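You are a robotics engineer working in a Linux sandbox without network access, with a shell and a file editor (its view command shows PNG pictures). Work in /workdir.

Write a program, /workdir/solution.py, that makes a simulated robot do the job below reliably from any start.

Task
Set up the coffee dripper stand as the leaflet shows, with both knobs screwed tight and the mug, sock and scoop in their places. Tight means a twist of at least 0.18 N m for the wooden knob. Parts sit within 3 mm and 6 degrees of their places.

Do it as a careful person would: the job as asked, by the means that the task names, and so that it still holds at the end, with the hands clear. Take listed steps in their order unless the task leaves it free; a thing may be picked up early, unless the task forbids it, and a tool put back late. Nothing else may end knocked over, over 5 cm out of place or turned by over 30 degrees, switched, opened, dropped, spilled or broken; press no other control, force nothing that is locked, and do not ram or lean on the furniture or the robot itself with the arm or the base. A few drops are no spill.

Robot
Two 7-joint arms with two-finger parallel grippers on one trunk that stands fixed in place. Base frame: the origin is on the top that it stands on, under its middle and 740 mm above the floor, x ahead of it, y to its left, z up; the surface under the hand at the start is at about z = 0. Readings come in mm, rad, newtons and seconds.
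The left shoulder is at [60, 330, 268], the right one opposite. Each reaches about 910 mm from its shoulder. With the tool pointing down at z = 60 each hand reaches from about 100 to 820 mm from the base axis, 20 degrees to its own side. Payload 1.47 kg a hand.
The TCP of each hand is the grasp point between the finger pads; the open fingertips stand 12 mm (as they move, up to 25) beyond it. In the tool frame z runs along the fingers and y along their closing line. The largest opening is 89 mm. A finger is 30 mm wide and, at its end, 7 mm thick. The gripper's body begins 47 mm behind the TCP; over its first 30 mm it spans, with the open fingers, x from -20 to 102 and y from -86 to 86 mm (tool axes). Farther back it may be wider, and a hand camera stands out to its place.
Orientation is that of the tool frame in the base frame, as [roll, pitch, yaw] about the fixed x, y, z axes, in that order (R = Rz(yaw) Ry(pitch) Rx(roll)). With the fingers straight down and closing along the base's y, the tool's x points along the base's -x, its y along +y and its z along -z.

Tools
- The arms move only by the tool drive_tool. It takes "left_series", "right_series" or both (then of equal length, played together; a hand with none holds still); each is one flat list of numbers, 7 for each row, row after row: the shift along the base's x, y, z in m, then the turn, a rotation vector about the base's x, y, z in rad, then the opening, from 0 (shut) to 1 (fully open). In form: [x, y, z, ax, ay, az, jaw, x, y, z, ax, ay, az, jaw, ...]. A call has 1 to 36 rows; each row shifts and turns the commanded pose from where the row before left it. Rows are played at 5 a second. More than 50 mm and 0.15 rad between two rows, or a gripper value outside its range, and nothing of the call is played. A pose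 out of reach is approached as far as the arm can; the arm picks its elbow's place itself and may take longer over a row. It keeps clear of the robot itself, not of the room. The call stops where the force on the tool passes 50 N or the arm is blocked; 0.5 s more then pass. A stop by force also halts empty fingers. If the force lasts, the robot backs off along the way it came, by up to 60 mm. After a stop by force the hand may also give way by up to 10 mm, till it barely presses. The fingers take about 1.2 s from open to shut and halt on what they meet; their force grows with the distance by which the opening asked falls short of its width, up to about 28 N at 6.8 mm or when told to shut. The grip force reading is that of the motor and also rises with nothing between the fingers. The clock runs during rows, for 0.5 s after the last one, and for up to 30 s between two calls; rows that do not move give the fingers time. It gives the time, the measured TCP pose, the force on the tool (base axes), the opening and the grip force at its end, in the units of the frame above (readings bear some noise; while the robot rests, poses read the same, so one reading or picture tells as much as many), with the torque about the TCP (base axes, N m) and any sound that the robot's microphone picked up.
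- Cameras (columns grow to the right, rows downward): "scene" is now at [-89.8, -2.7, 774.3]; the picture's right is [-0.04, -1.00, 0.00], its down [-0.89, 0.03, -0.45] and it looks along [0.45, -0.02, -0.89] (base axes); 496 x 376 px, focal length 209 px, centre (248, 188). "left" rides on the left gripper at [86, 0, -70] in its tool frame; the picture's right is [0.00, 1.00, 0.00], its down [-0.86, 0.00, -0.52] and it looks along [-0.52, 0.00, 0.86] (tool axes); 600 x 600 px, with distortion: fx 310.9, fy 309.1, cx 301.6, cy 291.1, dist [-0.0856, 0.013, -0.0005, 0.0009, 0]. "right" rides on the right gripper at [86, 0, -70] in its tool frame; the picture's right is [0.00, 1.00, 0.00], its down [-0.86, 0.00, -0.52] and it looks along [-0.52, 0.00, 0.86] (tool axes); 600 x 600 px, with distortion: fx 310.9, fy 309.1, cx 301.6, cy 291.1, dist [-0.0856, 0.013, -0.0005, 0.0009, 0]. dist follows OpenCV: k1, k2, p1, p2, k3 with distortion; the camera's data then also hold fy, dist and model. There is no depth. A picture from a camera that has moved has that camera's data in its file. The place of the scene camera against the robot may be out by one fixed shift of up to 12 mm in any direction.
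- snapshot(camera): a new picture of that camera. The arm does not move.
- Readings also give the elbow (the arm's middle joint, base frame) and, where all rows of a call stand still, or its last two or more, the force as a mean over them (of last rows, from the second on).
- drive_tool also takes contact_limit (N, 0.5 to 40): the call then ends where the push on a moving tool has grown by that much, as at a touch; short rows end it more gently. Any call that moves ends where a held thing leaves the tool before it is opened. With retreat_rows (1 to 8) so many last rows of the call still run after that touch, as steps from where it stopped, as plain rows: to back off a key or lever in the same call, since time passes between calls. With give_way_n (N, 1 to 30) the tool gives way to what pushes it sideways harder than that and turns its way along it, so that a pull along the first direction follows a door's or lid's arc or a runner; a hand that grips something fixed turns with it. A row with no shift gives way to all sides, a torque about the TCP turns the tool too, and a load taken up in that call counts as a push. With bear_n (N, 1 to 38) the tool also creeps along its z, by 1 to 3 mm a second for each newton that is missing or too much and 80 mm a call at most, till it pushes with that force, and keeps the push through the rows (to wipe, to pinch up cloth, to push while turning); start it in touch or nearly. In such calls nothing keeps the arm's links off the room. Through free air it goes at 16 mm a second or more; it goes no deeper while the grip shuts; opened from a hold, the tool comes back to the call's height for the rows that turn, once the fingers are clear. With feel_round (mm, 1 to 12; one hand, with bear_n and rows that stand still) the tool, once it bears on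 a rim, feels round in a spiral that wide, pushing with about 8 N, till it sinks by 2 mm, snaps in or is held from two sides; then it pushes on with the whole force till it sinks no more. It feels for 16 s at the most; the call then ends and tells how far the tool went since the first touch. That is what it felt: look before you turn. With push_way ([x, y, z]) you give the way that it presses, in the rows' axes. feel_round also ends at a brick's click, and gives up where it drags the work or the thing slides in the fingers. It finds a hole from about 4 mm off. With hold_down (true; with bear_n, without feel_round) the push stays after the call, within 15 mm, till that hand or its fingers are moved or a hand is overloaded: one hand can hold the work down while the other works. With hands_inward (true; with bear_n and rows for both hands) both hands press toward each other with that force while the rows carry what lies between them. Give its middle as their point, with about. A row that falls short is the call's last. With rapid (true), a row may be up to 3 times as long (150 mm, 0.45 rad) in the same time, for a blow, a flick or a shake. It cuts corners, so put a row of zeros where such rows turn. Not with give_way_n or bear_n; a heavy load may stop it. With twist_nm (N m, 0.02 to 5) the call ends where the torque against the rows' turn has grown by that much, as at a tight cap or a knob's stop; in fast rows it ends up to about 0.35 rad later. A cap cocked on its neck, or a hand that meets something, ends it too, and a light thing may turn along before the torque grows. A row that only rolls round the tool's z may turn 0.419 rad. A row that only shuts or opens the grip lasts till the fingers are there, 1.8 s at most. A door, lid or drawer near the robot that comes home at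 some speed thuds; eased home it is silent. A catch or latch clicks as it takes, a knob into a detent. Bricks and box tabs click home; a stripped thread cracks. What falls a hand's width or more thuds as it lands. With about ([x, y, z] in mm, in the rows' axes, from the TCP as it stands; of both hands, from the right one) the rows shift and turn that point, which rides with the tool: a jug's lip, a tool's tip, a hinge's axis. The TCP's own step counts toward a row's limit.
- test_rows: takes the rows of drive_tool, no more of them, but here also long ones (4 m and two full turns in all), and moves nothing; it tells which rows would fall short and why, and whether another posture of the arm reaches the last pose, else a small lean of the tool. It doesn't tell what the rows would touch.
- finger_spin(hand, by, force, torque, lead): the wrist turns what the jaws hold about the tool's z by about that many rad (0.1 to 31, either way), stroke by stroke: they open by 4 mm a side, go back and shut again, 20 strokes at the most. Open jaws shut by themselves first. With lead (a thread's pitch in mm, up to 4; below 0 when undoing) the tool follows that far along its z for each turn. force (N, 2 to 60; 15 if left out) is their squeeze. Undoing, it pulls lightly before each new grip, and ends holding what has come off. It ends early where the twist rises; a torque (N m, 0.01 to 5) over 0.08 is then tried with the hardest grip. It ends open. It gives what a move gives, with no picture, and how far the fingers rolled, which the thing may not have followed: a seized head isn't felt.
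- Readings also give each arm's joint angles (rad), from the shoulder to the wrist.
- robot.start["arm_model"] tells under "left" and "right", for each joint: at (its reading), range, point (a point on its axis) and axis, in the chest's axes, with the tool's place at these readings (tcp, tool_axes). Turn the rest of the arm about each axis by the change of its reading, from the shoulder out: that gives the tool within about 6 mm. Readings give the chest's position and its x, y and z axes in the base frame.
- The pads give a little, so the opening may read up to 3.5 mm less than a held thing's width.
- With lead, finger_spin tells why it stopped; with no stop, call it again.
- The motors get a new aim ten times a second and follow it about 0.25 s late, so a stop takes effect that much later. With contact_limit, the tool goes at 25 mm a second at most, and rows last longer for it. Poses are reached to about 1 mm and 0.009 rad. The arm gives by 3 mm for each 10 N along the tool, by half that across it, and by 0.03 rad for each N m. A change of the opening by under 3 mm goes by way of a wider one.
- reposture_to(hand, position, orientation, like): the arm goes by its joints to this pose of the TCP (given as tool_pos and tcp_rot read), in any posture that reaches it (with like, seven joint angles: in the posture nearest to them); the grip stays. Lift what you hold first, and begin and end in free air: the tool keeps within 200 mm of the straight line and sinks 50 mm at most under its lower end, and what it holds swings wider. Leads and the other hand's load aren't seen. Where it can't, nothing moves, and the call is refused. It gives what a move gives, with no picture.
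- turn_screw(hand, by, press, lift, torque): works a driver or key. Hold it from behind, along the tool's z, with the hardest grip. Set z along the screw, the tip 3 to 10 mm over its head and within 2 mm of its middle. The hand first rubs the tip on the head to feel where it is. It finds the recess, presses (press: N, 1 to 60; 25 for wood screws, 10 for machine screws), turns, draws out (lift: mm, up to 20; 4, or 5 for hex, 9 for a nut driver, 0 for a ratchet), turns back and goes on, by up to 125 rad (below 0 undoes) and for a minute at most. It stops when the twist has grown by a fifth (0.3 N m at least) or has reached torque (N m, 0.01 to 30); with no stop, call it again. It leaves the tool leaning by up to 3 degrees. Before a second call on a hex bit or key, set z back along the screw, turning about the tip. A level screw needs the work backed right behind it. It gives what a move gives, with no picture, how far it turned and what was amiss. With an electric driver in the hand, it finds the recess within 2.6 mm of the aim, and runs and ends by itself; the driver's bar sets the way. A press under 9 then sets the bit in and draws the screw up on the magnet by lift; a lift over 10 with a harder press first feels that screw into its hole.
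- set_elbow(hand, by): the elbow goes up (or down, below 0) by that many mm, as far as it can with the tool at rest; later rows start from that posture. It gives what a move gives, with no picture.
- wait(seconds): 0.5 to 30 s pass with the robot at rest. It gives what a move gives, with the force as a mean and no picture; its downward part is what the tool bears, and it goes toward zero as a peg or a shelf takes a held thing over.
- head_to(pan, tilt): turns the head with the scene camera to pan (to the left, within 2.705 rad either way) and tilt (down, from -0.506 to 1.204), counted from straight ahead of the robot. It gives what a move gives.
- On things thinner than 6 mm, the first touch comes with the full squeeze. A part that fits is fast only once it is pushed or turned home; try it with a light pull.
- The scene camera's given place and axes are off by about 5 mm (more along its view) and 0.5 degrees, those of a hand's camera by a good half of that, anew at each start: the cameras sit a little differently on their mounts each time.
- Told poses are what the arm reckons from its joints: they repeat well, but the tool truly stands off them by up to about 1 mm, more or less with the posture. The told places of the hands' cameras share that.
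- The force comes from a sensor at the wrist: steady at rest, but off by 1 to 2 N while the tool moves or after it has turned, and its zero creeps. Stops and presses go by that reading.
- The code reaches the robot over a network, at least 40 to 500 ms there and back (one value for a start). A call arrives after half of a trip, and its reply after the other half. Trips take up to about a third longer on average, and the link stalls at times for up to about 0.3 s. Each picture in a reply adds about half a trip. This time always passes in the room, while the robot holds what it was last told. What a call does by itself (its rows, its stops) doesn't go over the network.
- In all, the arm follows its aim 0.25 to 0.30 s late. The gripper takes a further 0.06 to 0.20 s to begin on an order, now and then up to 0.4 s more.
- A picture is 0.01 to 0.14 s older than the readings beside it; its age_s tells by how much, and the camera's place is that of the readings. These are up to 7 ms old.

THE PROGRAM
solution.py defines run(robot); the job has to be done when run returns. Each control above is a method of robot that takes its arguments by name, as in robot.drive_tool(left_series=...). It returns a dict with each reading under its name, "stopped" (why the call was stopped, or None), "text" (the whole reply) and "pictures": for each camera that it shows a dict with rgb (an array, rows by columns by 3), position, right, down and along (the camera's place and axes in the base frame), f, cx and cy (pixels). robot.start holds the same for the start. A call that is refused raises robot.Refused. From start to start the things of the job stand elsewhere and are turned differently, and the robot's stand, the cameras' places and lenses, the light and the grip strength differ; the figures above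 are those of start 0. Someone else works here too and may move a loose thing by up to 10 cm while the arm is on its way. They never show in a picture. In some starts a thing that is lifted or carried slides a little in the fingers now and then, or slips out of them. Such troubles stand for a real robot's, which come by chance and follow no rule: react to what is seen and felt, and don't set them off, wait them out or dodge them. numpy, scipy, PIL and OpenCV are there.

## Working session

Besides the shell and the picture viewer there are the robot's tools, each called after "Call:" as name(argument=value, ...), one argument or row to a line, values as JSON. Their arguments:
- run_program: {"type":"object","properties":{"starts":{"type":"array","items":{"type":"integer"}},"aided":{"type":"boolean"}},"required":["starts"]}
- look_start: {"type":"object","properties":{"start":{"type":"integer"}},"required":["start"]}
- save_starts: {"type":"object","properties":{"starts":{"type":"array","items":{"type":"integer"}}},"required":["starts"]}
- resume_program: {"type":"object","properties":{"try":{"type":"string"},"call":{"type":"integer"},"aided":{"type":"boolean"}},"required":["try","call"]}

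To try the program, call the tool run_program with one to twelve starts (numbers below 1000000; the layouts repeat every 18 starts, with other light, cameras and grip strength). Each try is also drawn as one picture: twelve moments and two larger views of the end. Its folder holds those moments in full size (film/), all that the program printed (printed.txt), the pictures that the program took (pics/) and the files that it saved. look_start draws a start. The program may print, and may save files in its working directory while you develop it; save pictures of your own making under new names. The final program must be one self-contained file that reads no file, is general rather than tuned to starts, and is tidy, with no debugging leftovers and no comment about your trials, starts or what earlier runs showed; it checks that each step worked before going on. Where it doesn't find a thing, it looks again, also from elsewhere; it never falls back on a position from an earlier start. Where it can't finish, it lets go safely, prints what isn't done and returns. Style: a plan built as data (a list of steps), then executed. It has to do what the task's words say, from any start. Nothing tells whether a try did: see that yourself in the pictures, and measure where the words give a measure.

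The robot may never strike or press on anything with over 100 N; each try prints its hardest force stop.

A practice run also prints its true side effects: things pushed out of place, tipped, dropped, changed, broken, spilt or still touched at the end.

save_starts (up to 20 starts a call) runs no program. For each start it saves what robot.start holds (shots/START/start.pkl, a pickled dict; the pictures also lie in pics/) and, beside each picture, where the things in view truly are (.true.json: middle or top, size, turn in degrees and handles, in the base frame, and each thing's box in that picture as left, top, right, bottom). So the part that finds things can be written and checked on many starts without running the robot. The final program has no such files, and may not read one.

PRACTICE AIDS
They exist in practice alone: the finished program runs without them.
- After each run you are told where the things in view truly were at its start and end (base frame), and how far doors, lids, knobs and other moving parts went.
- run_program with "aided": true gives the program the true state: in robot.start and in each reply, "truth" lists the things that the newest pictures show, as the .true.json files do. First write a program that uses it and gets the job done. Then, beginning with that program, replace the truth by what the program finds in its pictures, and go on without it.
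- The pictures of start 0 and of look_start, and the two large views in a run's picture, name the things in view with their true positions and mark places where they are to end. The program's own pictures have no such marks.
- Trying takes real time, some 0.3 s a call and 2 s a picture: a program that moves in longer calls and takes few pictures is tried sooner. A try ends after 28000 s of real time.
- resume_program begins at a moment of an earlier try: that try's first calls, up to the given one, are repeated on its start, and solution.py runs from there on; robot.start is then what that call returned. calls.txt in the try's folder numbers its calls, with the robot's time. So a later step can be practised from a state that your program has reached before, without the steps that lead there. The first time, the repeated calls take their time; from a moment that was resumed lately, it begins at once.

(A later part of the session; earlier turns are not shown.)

```bash
cd /workdir; cat src/62_search.py src/66_eyes.py
```

```text
# -------------------------------------------------------------------------------------------------- finding things

def find_table(views, cell=PLANK / 16):
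    """Pose of the table's rectangle, from the edges and plank seams that the views show in the plane of its top."""
    ticks = np.arange(-140, 141) * cell
    plane = np.stack(np.broadcast_arrays(ticks[None, :], ticks[:, None], 0.0), -1)
    total, count = np.zeros(plane.shape[:2] + (5,), np.float32), np.zeros(plane.shape[:2] + (1,), np.float32)
    for view in views:
        pixels = view.project(plane)
        known = cv2.erode(view.sample((~view.hidden).astype(np.float32), pixels), np.ones((5, 5))) > 0.99
        smooth = cv2.medianBlur(view.tones, 5)
        tones = view.sample(smooth, pixels)[..., ::2] * np.float32((3, 1))
        seams = np.clip(view.tones[..., 2] - smooth[..., 2], 0, 0.08) * view.like("grey")
        seams = view.sample(cv2.dilate(seams, np.ones((3, 3))), pixels)
        total += np.dstack([*np.gradient(cv2.GaussianBlur(tones, (0, 0), 0.8), axis=(1, 0)), seams]) * known[..., None]
        count += known[..., None]
    slopes, seams = np.split(total / np.maximum(count, 1), [4], axis=2)
    slopes, seams = slopes / (norm(slopes, axis=2, keepdims=True) + 0.05), seams[..., 0] / 0.08
    half_x, half_y = np.round(TABLE_HALF / cell).astype(int)
    best = (-np.inf, None)
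    for yaw in range(180):
        frame, spin = turn(2, yaw), cv2.getRotationMatrix2D((140, 140), yaw, 1.0)
        turned, lines = (cv2.warpAffine(image, spin, seams.shape) for image in (slopes, seams))
        along, across = (np.hypot(*(turned[..., c] * frame[0, k] + turned[..., c + 2] * frame[1, k] for c in (0, 1)))
                         for k in (0, 1))
        lines = lines - (np.roll(lines, 3, 0) + np.roll(lines, -3, 0)) / 2
        sides, lines = (cv2.blur(image, (2 * half_x + 1, 1)) * half_x for image in (across - along, lines))
        ends = cv2.blur(along - across, (1, 2 * half_y + 1)) * half_y
        score = sum(np.roll(sides, k * half_y, 0) + np.roll(ends, k * half_x, 1) for k in (1, -1))
        score += sum(np.roll(lines, 16 * k, 0) for k in range(-2, 3))
        for foot in apply(inverse(frame), list(SHOULDER.values())):
            score[:, np.abs(ticks - foot[0]) > TABLE_HALF[0] - 30] = -np.inf
            score[np.abs(ticks - foot[1]) > TABLE_HALF[1] - 30] = -np.inf
        row, column = np.unravel_index(score.argmax(), score.shape)
        if score[row, column] > best[0]:
            best = (score[row, column], frame @ shift(ticks[column], ticks[row]))
    return best[1]


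def covered(view, things):
    """Mask of the pixels that the robot or these things take up."""
    mask = np.zeros(view.size[::-1], np.uint8)
    for thing in things:
        for solid in thing.shape.solids:
            view.fill(mask, apply(view.pose_of(thing), solid.corners))
    grow = 2 * int(view.focal[0] / 110) + 1
    return (cv2.dilate(mask, np.ones((grow, grow), np.uint8)) > 0) | view.hidden


class Evidence:
    """How well the colours in some views bear out a shape at given poses; other things' pixels count for nothing."""

    def __init__(self, world, views, thing):
        self.world, self.views, self.shape = world, views, thing.shape
        self.palette = sorted(set(self.shape.colours))
        self.dot_layer = np.array([self.palette.index(colour) for colour in self.shape.dot_colours])
        self.maps, self.free = [], []
        for view in views:
            others = [other for other in world.located() if other is not thing and not (
                thing.shape is SOCK and other.shape is BEAKER)]
            free = ~covered(view, others)
            against = 0.35 + 0.65 * view.like("grey")
            layers = [(view.like(colour) - (1 - view.like(colour)) * against) * free for colour in self.palette]
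            self.maps.append(np.pad(np.array(layers, np.float32), ((0, 0), (1, 1), (1, 1))))
            self.free.append(np.pad(free, 1))

    def weigh(self, poses, index, count=None):
        """For each pose, in one view: the pixels for it less those against it, the pixels seen, and all of its pixels."""
        view, shape, dots = self.views[index], self.shape, slice(count)
        rotations = np.swapaxes(poses[:, :3, :3], 1, 2)
        points = shape.dots[dots] @ rotations + poses[:, None, :3, 3]
        facing = np.einsum("pnj,pnj->pn", shape.normals[dots] @ rotations, view.eye - points)
        weight = np.maximum(facing, 0) * view.focal[0] ** 2 / np.maximum(view.depth(points), 100) ** 3
        weight *= shape.dot_area * len(shape.dots) / points.shape[1]
        column, row = np.moveaxis(np.clip(view.project(points) + 1.5, 0, view.size + 1).astype(int), 2, 0)
        return ((weight * self.maps[index][self.dot_layer[dots], row, column]).sum(1),
                (weight * self.free[index][row, column]).sum(1), weight.sum(1))

    def score(self, poses):
        return sum(self.weigh(poses, index, 400)[0] for index in range(len(self.views)))

    def judge(self, pose):
        """The share of the visible surface that has the right colour (-1 to 1), and the share that is best seen."""
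        support, seen, whole = np.array([self.weigh(pose[None], index) for index in range(len(self.views))])[..., 0].T
        return support.sum() / max(seen.sum(), 1.0), (seen / np.maximum(whole, 1.0)).max()

    def seeds(self, index, rest, spacing):
        """Places on the table near which a view shows the shape's colours."""
        view = self.views[index]
        shown = cv2.morphologyEx(np.uint8(self.maps[index].max(0)[1:-1, 1:-1] > 0.3), cv2.MORPH_OPEN, np.ones((3, 3)))
        rows, columns = np.nonzero(shown[::2, ::2])
        if not len(rows):
            return np.zeros((0, 2))
        points = view.on_plane(np.c_[columns, rows] * 2.0, apply(rest, self.shape.centre)[2])
        cells = np.unique(np.round(points[self.world.inside_table(points) > -10, :2] / spacing), axis=0)
        reach = int(min(0.4 * self.shape.radius, 32) / spacing)
        around = np.array(list(itertools.product(range(-reach, reach + 1), repeat=2)))
        places = np.unique((cells[:, None] + around).reshape(-1, 2), axis=0) * spacing
        return places[self.world.inside_table(np.c_[places, np.zeros(len(places))]) > 0.3 * self.shape.radius - 20]

    def best_poses(self, rests, first=0):
        """For each way of lying, the pose on the table that fits best, with its score; tries the views from `first` on."""
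        random, found = np.random.default_rng(2), []
        spacing = float(np.clip(self.shape.radius / 10, 5, 20))
        for rest in rests:
            centred = shift(*-apply(rest, self.shape.centre)[:2]) @ rest
            round_ = self.shape.spins and abs(rest[2, 2]) > 0.99
            yaws = [0.0] if round_ else np.radians(np.arange(0, 360, 15 if self.shape.radius < 80 else 10))
            tries = []
            for index in range(first, len(self.views)):
                places = np.array([(x, y, yaw) for x, y in self.seeds(index, rest, spacing) for yaw in yaws])
                if len(places):
                    scores = np.concatenate([self.weigh(laid(part, centred), index, 70)[0]
                                             for part in np.array_split(places, len(places) // 3000 + 1)])
                    tries += distinct(places[np.argsort(-scores)[:600]], self.shape.radius)
            if not tries:
                continue
            tries = np.array(tries)
            for size in (1.0, 0.7, 0.5, 0.3, 0.2, 0.1):
                moves = random.normal(0, 1, (len(tries), 30, 3)) * size * (spacing, spacing, 0.2 * (not round_))
                moves[:, 0] = 0
                moved = tries[:, None] + moves
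                scores = self.score(laid(moved.reshape(-1, 3), centred)).reshape(len(tries), -1)
                order = np.argsort(-scores.max(1))[:max(3, len(tries) * 2 // 3)]
                tries = moved[order, scores[order].argmax(1)]
            found.append((scores.max(), laid(tries[:1], centred)[0]))
        return sorted(found, key=lambda entry: -entry[0])


class SheetEvidence(Evidence):
    """The leaflet is large, flat and often close to a camera, so its pixels are counted along their rays."""

    def weigh(self, poses, index, count=None):
        view, sheets = self.views[index], poses @ SHEET
        pixels = evenly_spread(6 * (count or 600))[:, :2] * (view.size - 1)
        column, row = (pixels + 1.5).astype(int).T
        eye = np.einsum("pj,pjk->pk", view.eye - sheets[:, :3, 3], sheets[:, :3, :3])[:, None]
        rays = view.rays(pixels) @ sheets[:, :3, :3]
        t = -eye[..., 1:2] / np.where(np.abs(rays[..., 1:2]) < 1e-6, 1e-6, rays[..., 1:2])
        weight = ((np.abs(eye + t * rays)[..., ::2] < SHEET_HALF) & (t > 0)).all(-1) * view.size.prod() / len(pixels)
        return weight @ self.maps[index][0, row, column], weight @ self.free[index][row, column], weight.sum(1)


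def laid(places, rest):
    """Poses from rows of (x, y, yaw)."""
    poses = np.tile(np.eye(4), (len(places), 1, 1))
    poses[:, :3, :3], poses[:, :2, 3] = axis_rotation(2, places[:, 2]), places[:, :2]
    return poses @ rest


def distinct(places, radius, count=6):
    """The first few of the rows (x, y, yaw) that are not near one another."""
    kept = []
    while len(places) and len(kept) < count:
        kept.append(places[0])
        turned = np.abs(np.angle(np.exp(1j * (places[:, 2] - places[0, 2]))))
        places = places[(norm(places[:, :2] - places[0, :2], axis=1) > 0.4 * radius) | (turned > 0.7)]
    return kept


# ---------------------------------------------------------------------------------------------------------- looking

HEAD_PANS, HEAD_TILT = (-1.1, -2.2, 1.1, 2.2, 0.0), 1.2
TALLEST_LOOSE_THING = 115.0
SURVEY_TARGETS = [(x, y, 0) for y in (-150, 170) for x in (-360, 0, 360)]
FROM_HIGH_ABOVE = [(elevation, distance) for distance in (450, 380, 520) for elevation in (80, 65, 50)]
FROM_ABOVE = [(elevation, distance) for distance in (240, 300, 380) for elevation in (75, 60, 45)]
FROM_THE_SIDE = [(elevation, distance) for distance in (220, 280, 350) for elevation in (25, 38, 12, 52)]
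FROM_AFAR = [(elevation, distance) for distance in (380, 450, 320) for elevation in (30, 42, 20)]
SLIDES = [shift(x, 0, z) @ turn(1, angle) for x in (0, 14, -14) for z in (0, 12) for angle in (0, 12, -12)][1:]


def viewing_pose(target, azimuth, elevation, distance, roll):
    """The tool pose from which the hand's camera sees a target a little above the fingers."""
    facing = shift(*target) @ turn(2, azimuth) @ turn(1, 90 - elevation) @ shift(z=distance) @ turn(0, 180)
    return facing @ turn(2, roll) @ turn(0, -15) @ inverse(CAMERA_IN_TOOL)


def hidden_share(world, hand, eye, points, sought):
    """The share of some points that the other arm, the trunk or things other than those sought hide from an eye."""
    rays, balls = points - eye, world.arm_balls(OTHER[hand])
    along = np.clip((balls[:, :3] - eye) @ rays.T / (rays ** 2).sum(1), 0, 1)
    hidden = (norm(eye + along[..., None] * rays - balls[:, None, :3], axis=2) < balls[:, 3:] + 2).any(0)
    for solid in TRUNK + COLUMNS:
        enter, leave = solid.crossing(eye, rays)
        hidden |= (enter < leave) & (leave > 0) & (enter < 1)
    for thing in world.located():
        near = norm(np.cross(thing.centre - eye, unit(rays)), axis=1).min() < thing.shape.radius
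        if near and thing not in sought:
            hidden |= thing.shape.first_hit(apply(inverse(thing.pose), eye), rays @ thing.pose[:3, :3]) < 0.99
    return hidden.mean()


def viewpoints(world, hand, points, stances, sought=(), earlier=()):
    """A few (cost, hand, posture) from which a hand sees some points.

    stances lists (elevation, distance) in order of preference. The line of sight should differ from the earlier ones.
    """
    target, mover = points.mean(0), Mover(world, hand, world.opening[hand], slack=TRAVEL_SLACK + 4)
    poses, costs = [], []
    for (rank, (elevation, distance)), azimuth in itertools.product(enumerate(stances), range(0, 360, 20)):
        sight = direction(azimuth, elevation)
        rolled = np.array([viewing_pose(target, azimuth, elevation, distance, roll) for roll in range(0, 360, 45)])
        reach = norm(rolled[:, :3, 3] - 240 * rolled[:, :3, 2] - SHOULDER[hand], axis=1)
        rolled = rolled[(reach > 270) & (reach < 680)]
        rolled = rolled[mover.hand_room(rolled) >= 0] if len(rolled) else rolled
        if len(rolled):
            sameness = max([abs(sight @ unit(view.eye - target)) for view in earlier], default=0)
            cost = 0.12 * rank + 8 * max(sameness - 0.55, 0)
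            cost += 6 * hidden_share(world, hand, target + distance * sight, points, sought)
            poses += list(rolled)
            costs += [cost] * len(rolled)
    effort = [np.dot(gap(world.tool[hand], pose), (1 / 900, 1 / 200)) + 0.5 * max(pose[2, 2] + 0.3, 0)
              + 0.4 * max(unit(SHOULDER[hand] - pose[:3, 3]) @ pose[:3, 2], 0) for pose in poses]
    found = []
    for index in np.argsort(np.add(costs, effort))[:150]:
        joints, strain = mover.ranked_postures(poses[index])
        if len(joints):
            found.append((costs[index] + 0.6 * strain[0], hand, joints[0]))
        if len(found) >= 12:
            break
    return found


def landmarks_of(thing):
    return apply(thing.pose, thing.shape.dots[:24])


def looseness(thing):
    return LYING_LOOSELY if thing.shape in (SOCK, SCOOP) or 3 < tilt_of(thing.pose) < 87 else LYING_FLAT


class Eyes:
    """Takes pictures and keeps the world's record of the things up to date."""

    def __init__(self, body):
        self.body, self.world = body, body.world
        self.mounts = {camera: np.zeros(6) for camera in ("scene", *HANDS)}

    def picture(self, camera):
        reply = self.body.call("snapshot", camera=camera)
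        return View(camera, reply["pictures"][camera], self.world, self.mounts[camera])

    def look(self, points, stances, sought=(), earlier=(), hands=HANDS):
        """Takes a picture of some points with whichever free hand gets the better view."""
        return self.picture(self.body.travel([option for hand in hands if not self.world.load_of(hand)
                                              for option in viewpoints(self.world, hand, points, stances, sought, earlier)]))

    def look_round(self, points, stances, sought, count, hands=HANDS):
        """Pictures of some points from different sides, as many of `count` as the arms can take."""
        views = []
        with suppress(Blocked):
            for _ in range(count):
                views.append(self.look(points, stances, sought, views, hands))
        return views

    def find_room(self):
        """Finds the table and the leaflet, which stands with its back to the wall."""
        world, leaflet, views = self.world, self.world["leaflet"], []
        for pan in HEAD_PANS:
            self.body.call("head_to", pan=pan, tilt=HEAD_TILT)
            views.append(self.picture("scene"))
        world.table = find_table(views)
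        views += [self.picture(hand) for hand in HANDS]
        evidence = SheetEvidence(world, views, leaflet)
        for _, pose in evidence.best_poses(LEAFLET.starts):
            leaflet.pose = pose if evidence.judge(pose)[0] > 0.2 else None
        if world.table[:3, 1] @ (-X if leaflet.pose is None else leaflet.pose[:3, 1]) < 0:
            world.table = world.table @ turn(2, 180)
        return views[-2:]

    def search(self, thing, views, rests, first=0):
        """Looks for a thing in the views from `first` on, and checks it in all of them; tells whether it was found."""
        evidence = Evidence(self.world, views, thing)
        found = evidence.best_poses(rests, first)
        poses = [pose for score, pose in found if score > 0.6 * found[0][0] and evidence.judge(pose)[0] > 0.25]
        if poses:
            self.world.put(thing, poses[0])
            if not self.measure_loose(thing, views, poses).confirms:
                self.world.forget(thing)
        return thing.pose is not None

    def measure_loose(self, thing, views, poses):
        """Fits a thing that lies by itself, from each of some poses and from their lookalikes."""
        poses = [pose @ change for pose in poses for change in [np.eye(4), *thing.shape.lookalikes]]
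        return best_fit(self.world, views, thing, {thing: looseness(thing)}, poses)

    def frame_spreads(self):
        return {part: FLAT_AND_FAST if part.shape is BASE else STANDING_FAST for part in self.world.frame()}

    def measure_on_stand(self, thing, views, guesses=()):
        """Fits a thing that is held over the stand or sits on it, with the stand's frame; it may be at some guesses."""
        own = {thing: HELD if thing.holder else SEATED}
        if guesses:
            best_fit(self.world, views, thing, own, [thing.pose, *guesses])
        return best_fit(self.world, views, thing, {**self.frame_spreads(), **own}, [thing.pose], (NARROW_SEARCH, WIDE_SEARCH))

    def survey(self, views, things, fallen=False):
        """Looks over the table, front first, until some things are found or every part of it was seen twice."""
        world, targets, searched = self.world, apply(self.world.table, SURVEY_TARGETS), 0
        world.floor = TALLEST_LOOSE_THING * (len(things) > 1)
        try:
            for count, target in enumerate([*targets, *targets]):
                with suppress(Blocked):
                    views.append(self.look(target + ring(150, 0, count=8), FROM_HIGH_ABOVE,
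                                           earlier=views[-len(targets):][:1] if count >= len(targets) else ()))
                if count >= 2:
                    if all([self.search(thing, views, thing.shape.lies if fallen else thing.shape.starts, searched)
                            for thing in things if thing.pose is None]):
                        return
                    searched = len(views)
        finally:
            world.floor = 0.0

    def calibrate(self):
        """Learns how the hands' cameras sit on their mounts, from views of the base; tells whether that worked."""
        base, views = self.world["base"], []
        if base.pose is None:
            self.find_anywhere(base)
        for hand, stances in itertools.product(HANDS, (FROM_ABOVE, FROM_ABOVE[::-1], FROM_ABOVE)):
            with suppress(Blocked):
                views.append(self.look(landmarks_of(base), stances, [base], views[-2:], [hand]))
        if not self.measure_loose(base, views, [base.pose]).confirms:
            self.find_again(base, views[-1:])
            raise Trouble("the base was not where it had been seen")
        seen = [thing for thing in self.world.located()
                if norm(thing.centre - base.centre) < 300 and thing.shape is not LEAFLET]
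        return fit(self.world, views, {thing: looseness(thing) for thing in seen}, calibrate=True)[base].confirms

    def find_again(self, thing, views=()):
        """Looks for a thing that is not where it was: in the views at hand, round its last place, then everywhere."""
        around, views = np.r_[thing.centre[:2], 0] + ring(130, 0, count=8), list(views)
        self.world.last_seen.update(self.world.poses())
        self.world.forget(thing)
        if views and self.search(thing, views, thing.shape.lies):
            return
        for _ in range(2):
            with suppress(Blocked):
                views.append(self.look(around, FROM_HIGH_ABOVE, earlier=views))
                if self.search(thing, views, thing.shape.lies, len(views) - 1):
                    return
        self.find_anywhere(thing)

    def find_anywhere(self, thing):
        self.survey([], [thing], fallen=True)
        if thing.pose is None:
            raise Lost(f"the {thing.name} is nowhere to be seen")

    def gone_near(self, thing, views):
        """The loose things near a thing that the views show to be no longer where they were."""
        return [other for other in self.world.located() if other is not thing and other.seat is None and not other.holder
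                and other.shape is not LEAFLET and norm(other.centre - thing.centre) < 220 and self.is_gone(other, views)]

    def is_still_at(self, thing, pose, hand, tolerance):
        """Measures a thing anew with a hand's camera; says no if it has moved by more than so many mm or degrees."""
        views = [self.picture(hand)]
        if thing.seat is not None:
            self.measure_frame(views)
        elif best_fit(self.world, views, thing, {thing: looseness(thing)}, [pose]).denies:
            return False
        return max(gap(thing.pose, pose)) < tolerance

    def confirm(self, thing, views):
        """Measures a loose thing in fresh views; finds it and its neighbours again, and says no, if they were moved."""
        gone = self.gone_near(thing, views)
        there = self.measure_loose(thing, views, [thing.pose]).confirms
        if not there:
            self.find_again(thing, views)
        for other in gone:
            with suppress(Lost):
                self.find_again(other, views)
        return there and not gone

    def is_gone(self, thing, views):
        share, seen = Evidence(self.world, views, thing).judge(thing.pose)
        return seen > 0.6 and share < -0.1

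    def inspect(self, thing):
        """Takes a close look at a loose thing, wherever it is by now."""
        if thing.pose is None:
            self.find_anywhere(thing)
        views = []
        for _ in range(3):
            views = [self.look(landmarks_of(thing), FROM_ABOVE, [thing], views)]
            if self.confirm(thing, views):
                return True
        raise Trouble(f"the {thing.name} cannot be made out")

    def measure_frame(self, views):
        """Fits the base and what stands on it; if it is not there any more, it is found again."""
        base = self.world["base"]
        support = best_fit(self.world, views, base, self.frame_spreads(), [base.pose])
        if support.denies and support.count > 120:
            self.find_again(base, views)
            raise Trouble("the base has moved")

    def sees_load(self, thing):
        """Measures a held thing against the stand from where the cameras are; says no if either is not there."""
        views = [self.picture(hand) for hand in HANDS]
        return not self.measure_on_stand(thing, views).denies and not self.is_gone(self.world["base"], views)

    def measure_load(self, thing, point):
        """Measures a held thing against the stand near the point where they are to meet; tells whether that worked."""
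        world, hand = self.world, thing.holder
        nearest = sorted(apply(thing.pose, thing.shape.dots[:60]), key=lambda dot: norm(dot - point))
        views = self.look_round(np.r_[point + ring(14, 2, count=6), nearest[:12:2]], FROM_THE_SIDE, [thing], 2)
        views.append(self.picture(hand))
        self.measure_frame(views)
        support = self.measure_on_stand(thing, views)
        if support.share < 0.6:
            support = self.measure_on_stand(thing, views, [world.tool[hand] @ slide @ thing.in_tool for slide in SLIDES])
        return not support.denies
```

```bash
cd /workdir; cat src/64_fit.py src/70_planner.py
```

```text
# ------------------------------------------------------------------------------------------- measuring by the edges

def spread(sideways, upward, tilt, yaw):
    """How far a pose may be off, in mm and degrees, as six standard deviations in base axes (if held: tool axes)."""
    return np.array([sideways, sideways, upward, *np.radians((tilt, tilt, yaw))])


LYING_FLAT, LYING_LOOSELY = spread(20, 0.05, 0.03, 20), spread(20, 3, 6, 20)
SEATED, STANDING_FAST, FLAT_AND_FAST = spread(2, 2, 2, 6), spread(1.5, 0.4, 0.4, 2), spread(1.5, 0.03, 0.02, 2)
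HELD = np.array([3, 1.2, 3, *np.radians((1.2, 3, 1.5))])
MOUNT_SPREAD, VIEW_SPREAD = spread(2, 2, 0.25, 0.25), spread(0.6, 0.6, 0.12, 0.12)
WIDE_SEARCH, NARROW_SEARCH = (14, 10, 7, 4, 3, 2.5), (5, 3.5, 2.5, 2.5)


@dataclass
class Support:
    """The share of a thing's visible outline that lies on an edge, and the number of points that were tried."""
    share: float
    count: int

    @property
    def merit(self):
        return self.count * (self.share - 0.45)

    @property
    def confirms(self):
        return self.share >= 0.5 and self.count >= 15

    @property
    def denies(self):
        return self.share < 0.35 and self.count >= 30


def sight_blocked(world, view, thing, points):
    """Which points near a thing's outline are hidden by something else, or lie against something of its colour."""
    rays = points - view.eye
    distance, blocked = norm(rays, axis=1), np.zeros(len(points), bool)
    for other in world.located():
        pose = view.pose_of(other)
        near = norm(np.cross(apply(pose, other.shape.centre) - view.eye, rays), axis=1) < other.shape.radius * distance
        if other is not thing and near.any():
            hit = other.shape.first_hit(apply(inverse(pose), view.eye), rays[near] @ pose[:3, :3])
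            alike = other.shape.colours[0] == thing.shape.colours[0]
            blocked[near] |= hit < (np.inf if alike else 1 - 4 / distance[near])
    column, row = np.clip(view.project(points).round().astype(int), 0, view.size - 1).T
    behind = np.flatnonzero(view.hidden[row, column] & ~blocked)
    for pose, solid in view.robot if len(behind) else ():
        enter, leave = solid.crossing(apply(inverse(pose), view.eye), rays[behind] @ pose[:3, :3])
        blocked[behind] |= (enter < leave) & (leave > 0) & (enter < 1.01)
    return blocked


def outline(world, view, thing):
    """Points on the edges of a thing that a view shows, in the thing's frame, with their outward steps and colours."""
    shape, pose = thing.shape, view.pose_of(thing)
    eye = apply(inverse(pose), view.eye)
    shown = np.flatnonzero((shape.edge_faces @ np.r_[eye, 1]).prod(1) < 0)
    starts, ends = np.swapaxes(shape.edge_ends[shown], 0, 1)
    middles = (starts + ends) / 2 - eye
    counts = norm(np.cross(ends - starts, middles), axis=1) / (middles ** 2).sum(1) * view.focal[0] / 2.5
    marks = np.arange(0.5, counts.sum(), max(1.0, counts.sum() / 500))
    which = np.searchsorted(np.cumsum(counts), marks)
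    edge, along = shown[which], (ends - starts)[which]
    points = starts[which] + along * ((np.cumsum(counts)[which] - marks) / counts[which])[:, None]
    outward = unit(np.cross(along, points - eye))
    outward *= (np.sign((outward * shape.edge_away[edge]).sum(1)) * norm(points - eye, axis=1) / view.focal[0])[:, None]
    hit = shape.first_hit(eye, points + outward - eye)
    keep = np.where(shape.edge_is_rim[edge], hit > 1 - 1.5 / norm(points - eye, axis=1), np.isinf(hit))
    keep &= view.frames(view.project(apply(pose, points)), 6)
    for hole in shape.holes:
        keep &= shape.edge_is_rim[edge] | ~hole.contains(points)
    for side in (2.5, -2.5):
        keep[keep] = ~sight_blocked(world, view, thing, apply(pose, (points + side * outward)[keep]))
    return points[keep], outward[keep], shape.edge_colours[edge][keep]


def edge_offsets(view, pixels, normals, colours, reach):
    """How far outward along each normal the picture shows the edge of that colour, and how clearly (0 to 1)."""
    offsets = np.arange(-reach - 4, reach + 4.1, 0.5)
    lines = pixels[:, None] + offsets[:, None] * normals[:, None]
    sideways = normals[:, None, ::-1] * (1, -1)
    rgb = sum(view.sample(view.rgb, lines + k * sideways) for k in (-1, 0, 1)) / 3
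    like = np.zeros(lines.shape[:2])
    for colour in set(colours):
        like[colours == colour] = view.sample(view.like(colour), lines[colours == colour])
    slope = ndimage.gaussian_filter1d(rgb, 1.5, axis=1, order=1)
    slope = norm(slope - 0.6 * slope.mean(2, keepdims=True), axis=2)
    contrast = slope / (ndimage.uniform_filter1d(rgb.mean(2), 7, axis=1) + 20)
    like = ndimage.uniform_filter1d(like, 4, axis=1)
    middle, before, after = slope[:, 8:-8], slope[:, 7:-9], slope[:, 9:-7]
    clarity = (contrast / (contrast + 0.025))[:, 8:-8] * (0.25 + 0.75 * like[:, 4:-12]) * (1 - 0.4 * like[:, 13:-3])
    clarity *= (middle >= before) & (middle > after)
    best = np.arange(len(pixels)), (clarity * (1 - 0.35 * (offsets[8:-8] / reach) ** 2)).argmax(1)
    bend = np.minimum(before[best] + after[best] - 2 * middle[best], -1e-6)
    return offsets[8:-8][best[1]] + 0.25 * np.clip((before[best] - after[best]) / bend, -1, 1), clarity[best]


def edge_equations(world, view, thing, reach):
    """Misses in pixels, their clarity, and how they change with a twist of the thing and with one of the camera."""
    local, outward, colours = outline(world, view, thing)
    if len(local) < 5:
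        return None
    pose = view.pose_of(thing)
    points = apply(pose, local)
    pixels = view.project(points)
    jacobian = np.stack([view.project(points + 0.1 * axis) - pixels for axis in (X, Y, Z)], 2) * 10
    outward = outward @ pose[:3, :3].T
    along = np.einsum("nij,nj->ni", jacobian, np.cross(outward, points - view.eye))
    normals = unit(along[:, ::-1] * (1, -1))
    normals *= np.sign(np.einsum("ni,nij,nj->n", normals, jacobian, outward))[:, None]
    misses, clarity = edge_offsets(view, pixels, normals, colours, reach)
    gain = np.einsum("ni,nij->nj", normals, jacobian)
    by_thing = np.c_[gain @ pose[:3, :3], np.cross(local - thing.shape.centre, gain @ pose[:3, :3])]
    by_camera = -np.c_[gain @ view.pose[:3, :3], np.cross(points - view.eye, gain) @ view.pose[:3, :3]]
    return misses, clarity, by_thing, by_camera


def fit(world, views, spreads, reaches=WIDE_SEARCH, calibrate=False):
    """Moves things, and a little the cameras, until their outlines lie on the edges in the views.

    spreads maps each thing, the base first, to how far its pose may be off. Gives each thing's support.
    """
    cameras = sorted({view.camera for view in views}) if calibrate else []
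    slots = {key: np.arange(6) + 6 * index for index, key in enumerate([*spreads, *views, *cameras])}
    state, prior = np.zeros(6 * len(slots)), np.zeros((6 * len(slots),) * 2)
    first_poses = {thing: thing.pose @ shift(*thing.shape.centre) for thing in spreads}
    for thing, deviations in spreads.items():
        whiten = np.kron(np.eye(2), (thing.in_tool if thing.holder else thing.pose)[:3, :3]) / deviations[:, None]
        prior[np.ix_(slots[thing], slots[thing])] = whiten.T @ whiten + np.diag([0, 0, 0, 0, 0, 1e8 * thing.shape.spins])
    for view in views:
        state[slots[view]], prior[slots[view], slots[view]] = view.own, VIEW_SPREAD ** -2
        if calibrate:
            state[slots[view.camera]], prior[slots[view.camera], slots[view.camera]] = view.mount, MOUNT_SPREAD ** -2
    for reach in reaches:
        rows, misses, clarity, owners = [np.zeros((0, len(state)))], [], [], []
        for view, thing in itertools.product(views, spreads):
            found = edge_equations(world, view, thing, reach)
            if found:
                rows.append(np.zeros((len(found[0]), len(state))))
                rows[-1][:, slots[thing]], rows[-1][:, slots[view]] = found[2:]
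                if calibrate:
                    rows[-1][:, slots[view.camera]] = found[3]
                misses, clarity, owners = misses + list(found[0]), clarity + list(found[1]), owners + [thing] * len(found[0])
        rows, misses, clarity, step = np.concatenate(rows), np.array(misses), np.array(clarity), np.zeros(len(state))
        for scale in np.geomspace(reach / 2, max(reach / 6, 0.5), 4):
            weights = np.clip(3 * clarity - 0.3, 0, 1) / (1 + ((misses - rows @ step) / scale) ** 2) ** 1.5 / max(scale, 0.8) ** 2
            step = np.linalg.solve(rows.T * weights @ rows + prior, rows.T @ (weights * misses) - prior @ state)
        state = state + step
        for thing, pose in first_poses.items():
            world.put(thing, pose @ from_twist(state[slots[thing]]) @ shift(*-thing.shape.centre))
        for view in views:
            view.own = state[slots[view]]
            if calibrate:
                view.mount[:] = state[slots[view.camera]]
            view.update()
    on_edge = (np.abs(misses - rows @ step) < 1.2) & (clarity > 0.15)
    return {thing: Support(on_edge[own].sum() / max(own.sum(), 1), own.sum())
            for thing in spreads for own in [np.array([owner is thing for owner in owners], bool)]}


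def best_fit(world, views, thing, spreads, poses, searches=(WIDE_SEARCH,)):
    """Fits a thing from each of some poses, with its landmarks; keeps the best outcome if the edges bear it out."""
    def state():
        return [(part, part.pose) for part in spreads], [(view, view.own) for view in views]

    def restore(parts, twists):
        for part, pose in parts:
            world.put(part, pose)
        for view, view.own in twists:
            view.update()

    first, outcomes = state(), []
    for pose, reaches in itertools.product(poses, searches):
        world.put(thing, pose)
        outcomes.append((fit(world, views, spreads, reaches)[thing], state()))
        restore(*first)
    support, best = max(outcomes, key=lambda outcome: (outcome[0].confirms, outcome[0].merit + 3 * (outcome is outcomes[0])))
    if support.confirms:
        restore(*best)
    return support


# ------------------------------------------------------------------------------------- choosing how to carry a thing

LIFTS = (25.0, 45.0, 70.0, 100.0, 130.0, 170.0)
LEG_COST, USUAL_STRAIN, SHUNNED = 3.0, 1.0, 3.0


@dataclass(eq=False)
class Place:
    """A pose in which a thing can be left, and how far it has to rise from there to be free of everything."""
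    pose: np.ndarray
    final: bool = False
    cost: float = 0.0
    lift: float = None


@dataclass
class Stance:
    """An arm's postures at a place: drawn back along its fingers, at the grasp, and with the thing lifted."""
    strain: float
    backed: np.ndarray
    gripping: np.ndarray
    lifted: np.ndarray


@dataclass
class Leg:
    """One carry of a thing, by one hand in one grasp, with the cost of the whole way that it begins."""
    hand: str
    grasp: Grasp
    start: Place
    end: Place
    cost: float


class Planner:
    """Finds the fewest and easiest carries that bring a thing to one of its goals, by way of other places if need be.

    A key is a hand with a grasp. `shunned` lists (hand, tool pose) where something went wrong before.
    """

    def __init__(self, world, thing, shunned=()):
        self.world, self.thing, self.shunned, self.movers = world, thing, shunned, {}
        self.grasps = [grasp for grasp in thing.shape.grasps if self.suits(grasp)]
        if thing.holder:
            width = world.opening[thing.holder]
            self.grasps.insert(0, Grasp(inverse(thing.in_tool), width, min(width + 18, FULL_OPENING)))
        self.keys = list(itertools.product(HANDS, self.grasps))
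        self.key_costs = np.array([LEG_COST + grasp.cost for _, grasp in self.keys])

    def suits(self, grasp):
        """Whether the open hand gets round the thing itself."""
        balls = np.r_[finger_balls(grasp.opening), palm_balls(grasp.opening)]
        points = np.array([apply(grasp.pose @ shift(z=-back), balls[:, :3]) for back in (0, 12, 24)])
        return (self.thing.shape.distance(points) - balls[:, 3]).min() > 1

    def mover(self, hand, opening):
        if (hand, opening) not in self.movers:
            self.movers[hand, opening] = Mover(self.world, hand, opening, self.thing, seating=True, alone=True)
        return self.movers[hand, opening]

    def free_lift(self, pose):
        balls = self.thing.shape.balls
        room = self.mover("left", 0).room(np.array([apply(raised(pose, lift), balls[:, :3]) for lift in LIFTS]), balls[:, 3])
        return next((lift for lift, left in zip(LIFTS, room) if left > 8), LIFTS[1])

    def guesses(self, place):
        """For each key at a place: what it costs the hand to get in there, and a guess at the arm's strain."""
        if place.lift is None:
            place.lift = self.free_lift(place.pose)
        tools, openings = np.array([place.pose @ grasp.pose for grasp in self.grasps]), np.array([g.opening for g in self.grasps])
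        cost = np.zeros(len(tools))
        for opening in set(openings):
            rows, mover = openings == opening, self.mover("left", opening)
            room = np.min([mover.hand_room(poses) for poses in (
                tools[rows], tools[rows] @ shift(z=-APPROACH / 2), tools[rows] @ shift(z=-APPROACH),
                raised(tools[rows], place.lift / 2), raised(tools[rows], place.lift))], axis=0)
            cost[rows] = np.where(room >= 0, 0.8 * (mover.hand_room(raised(tools[rows], 6)) < 5), np.inf)
        costs = {hand: cost + place.cost for hand in HANDS}
        for hand, tool in self.shunned:
            costs[hand] += SHUNNED * (norm(tools[:, :3] - tool[:3], axis=1) @ (100, 0, 100, 1) < 45)
        reach = np.array([norm(tools[:, :3, 3] - 247 * tools[:, :3, 2] - SHOULDER[hand], axis=1) for hand in HANDS])
        strain = np.where((reach > 120) & (reach < 715), USUAL_STRAIN + ((reach - 470) / 300) ** 2, np.inf)
        return np.ravel(list(costs.values())), strain.ravel()

    def stances(self, hand, grasp, place):
        """The ways in which an arm can work at a place, the most comfortable first."""
        tool, mover = place.pose @ grasp.pose, self.mover(hand, grasp.opening)
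        candidates, strains = mover.ranked_postures(tool)
        for joints, strain in list(zip(candidates, strains))[:30:6]:
            ends = [mover.straight_way(joints, end) for end in (tool @ shift(z=-APPROACH), raised(tool, place.lift))]
            if all(end is not None for end in ends):
                ends = np.array(ends)
                cramped = np.maximum(12 - mover.arm_room(ends), 0).sum() / 12 + 4 * max(0.3 - limit_margin(ends).min(), 0)
                yield Stance(strain + cramped, ends[0], joints, ends[1])

    def first_leg(self, places):
        """The first carry of the best way from where the thing is to a final one of the places, or None."""
        places = [Place(self.thing.pose), *places]
        (squeezes, strains), checked = np.swapaxes([self.guesses(place) for place in places], 0, 1), set()
        if self.thing.holder:
            squeezes[0] = 0
            strains[0] = [0 if hand == self.thing.holder and grasp is self.grasps[0] else np.inf for hand, grasp in self.keys]
            checked = {(0, key) for key in range(len(self.keys))}
        for _ in range(1500):
            cost, legs = cheapest_legs(squeezes + strains, self.key_costs, [place.final for place in places])
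            if legs is None:
                break
            unchecked = [(row, key) for start, key, end in legs for row in (start, end) if (row, key) not in checked]
            if not unchecked:
                start, key, end = legs[0]
                return Leg(*self.keys[key], places[start], places[end], cost)
            row, key = unchecked[0]
            strains[row, key] = next((stance.strain for stance in self.stances(*self.keys[key], places[row])), np.inf)
            checked.add((row, key))
        return None

    def free_way(self, hand, grasp, stance, stroke):
        """The postures in which a hand takes the thing along as much of a stroke, a list of poses, as it can."""
        return self.mover(hand, grasp.opening).free_way(stance.gripping, [pose @ grasp.pose for pose in stroke])

    def turning_stances(self):
        """(cost, hand, grasp, stance) for each key that can turn the thing where it is, the likeliest first."""
        place = Place(self.thing.pose, lift=LIFTS[0])
        squeezes, strains = self.guesses(place)
        for key in np.argsort(squeezes + strains + self.key_costs):
            hand, grasp = self.keys[key]
            if grasp.for_turning and np.isfinite(squeezes[key] + strains[key]):
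                for stance in itertools.islice(self.stances(hand, grasp, place), 1):
                    yield squeezes[key] + stance.strain + self.key_costs[key], hand, grasp, stance

    def turning_key(self, stroke):
        """The key that takes the thing furthest along a stroke with the least strain."""
        options = [(cost + 2 * len(stroke) / len(way), hand, grasp)
                   for cost, hand, grasp, stance in itertools.islice(self.turning_stances(), 60)
                   for way in [self.free_way(hand, grasp, stance, stroke)] if way]
        if not options:
            raise Trouble(f"no hand can get at the {self.thing.name} to turn it")
        return min(options, key=lambda option: option[0])[1:]

    def open_sides(self):
        """From how many sides a hand can get at the thing to turn it."""
        return len({round(heading(grasp.pose[:3, 2])) for _, _, grasp, _ in self.turning_stances()})

    def slide_ends(self):
        """The poses to which the thing can be shifted over the table and then turned, the nearest first."""
        start, balls, ends = self.thing.pose, self.thing.shape.balls, []

        def room(poses):
            points = np.array([apply(pose, balls[:, :3]) for pose in poses])
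            return np.minimum(self.mover("left", 0).room(points, balls[:, 3], floor=False),
                              self.world.inside_table(points).min(1) - 30)

        least = min(room([start])[0] - 0.5, 4)
        for distance, azimuth in [(0, 0), *itertools.product((35, 70, 110), range(0, 360, 30))]:
            shifted = shift(*distance * direction(azimuth)) @ start
            for angle in range(-125, 126, 25) if room(shifting(start, shifted)).min() >= least else ():
                if room(turning(shifted, angle)).min() >= least:
                    ends.append((distance + abs(angle), shifted @ turn(2, angle)))
        return [pose for _, pose in sorted(ends, key=lambda end: end[0])]

    def resting_places(self, final=False):
        """For each way in which the thing can lie and face, the two best free spots of the table."""
        world, shape, places = self.world, self.thing.shape, []
        spots = np.array([(x, y, 0.0) for x in range(-100, 700, 40) for y in range(-450, 600, 40)])
        spots = spots[world.inside_table(spots) > 60]
        awkward = np.max([np.abs(norm(spots - SHOULDER[hand], axis=1) - 560) for hand in HANDS], axis=0)
        for rest, yaw in itertools.product(shape.rests, range(0, 360, 45)):
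            pose = turn(2, yaw) @ shift(*-apply(rest, shape.centre)[:2]) @ rest
            points = spots[:, None] + apply(pose, shape.balls[:, :3])
            room = np.minimum(self.mover("left", 0).room(points, shape.balls[:, 3] + 20, floor=False) + 20,
                              world.inside_table(points).min(1) - 40)
            merit = np.where(room > 18, room - awkward / 8, -np.inf)
            for _ in range(2):
                if np.isfinite(merit.max()):
                    places.append(Place(shift(*spots[merit.argmax()]) @ pose, final))
                    merit[norm(spots - spots[merit.argmax()], axis=1) < 130] = -np.inf
        return places


def cheapest_legs(costs, key_costs, finals, most=3):
    """The cost and the list of (start row, key, end row) of the cheapest way from row 0 to a final row of the costs."""
    totals = np.r_[0.0, np.full(len(costs) - 1, np.inf)]
    ways, best = [[] for _ in costs], (np.inf, None)
    for _ in range(most):
        picked = totals[:, None] + costs
        starts, placed = picked.argmin(0), picked.min(0) + key_costs + costs
        totals, keys = placed.min(1), placed.argmin(1)
        totals[0] = np.inf
        ways = [ways[starts[key]] + [(starts[key], key, row)] for row, key in enumerate(keys)]
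        best = min([best] + [(totals[row], ways[row]) for row in np.flatnonzero(finals)], key=lambda entry: entry[0])
    return best
```

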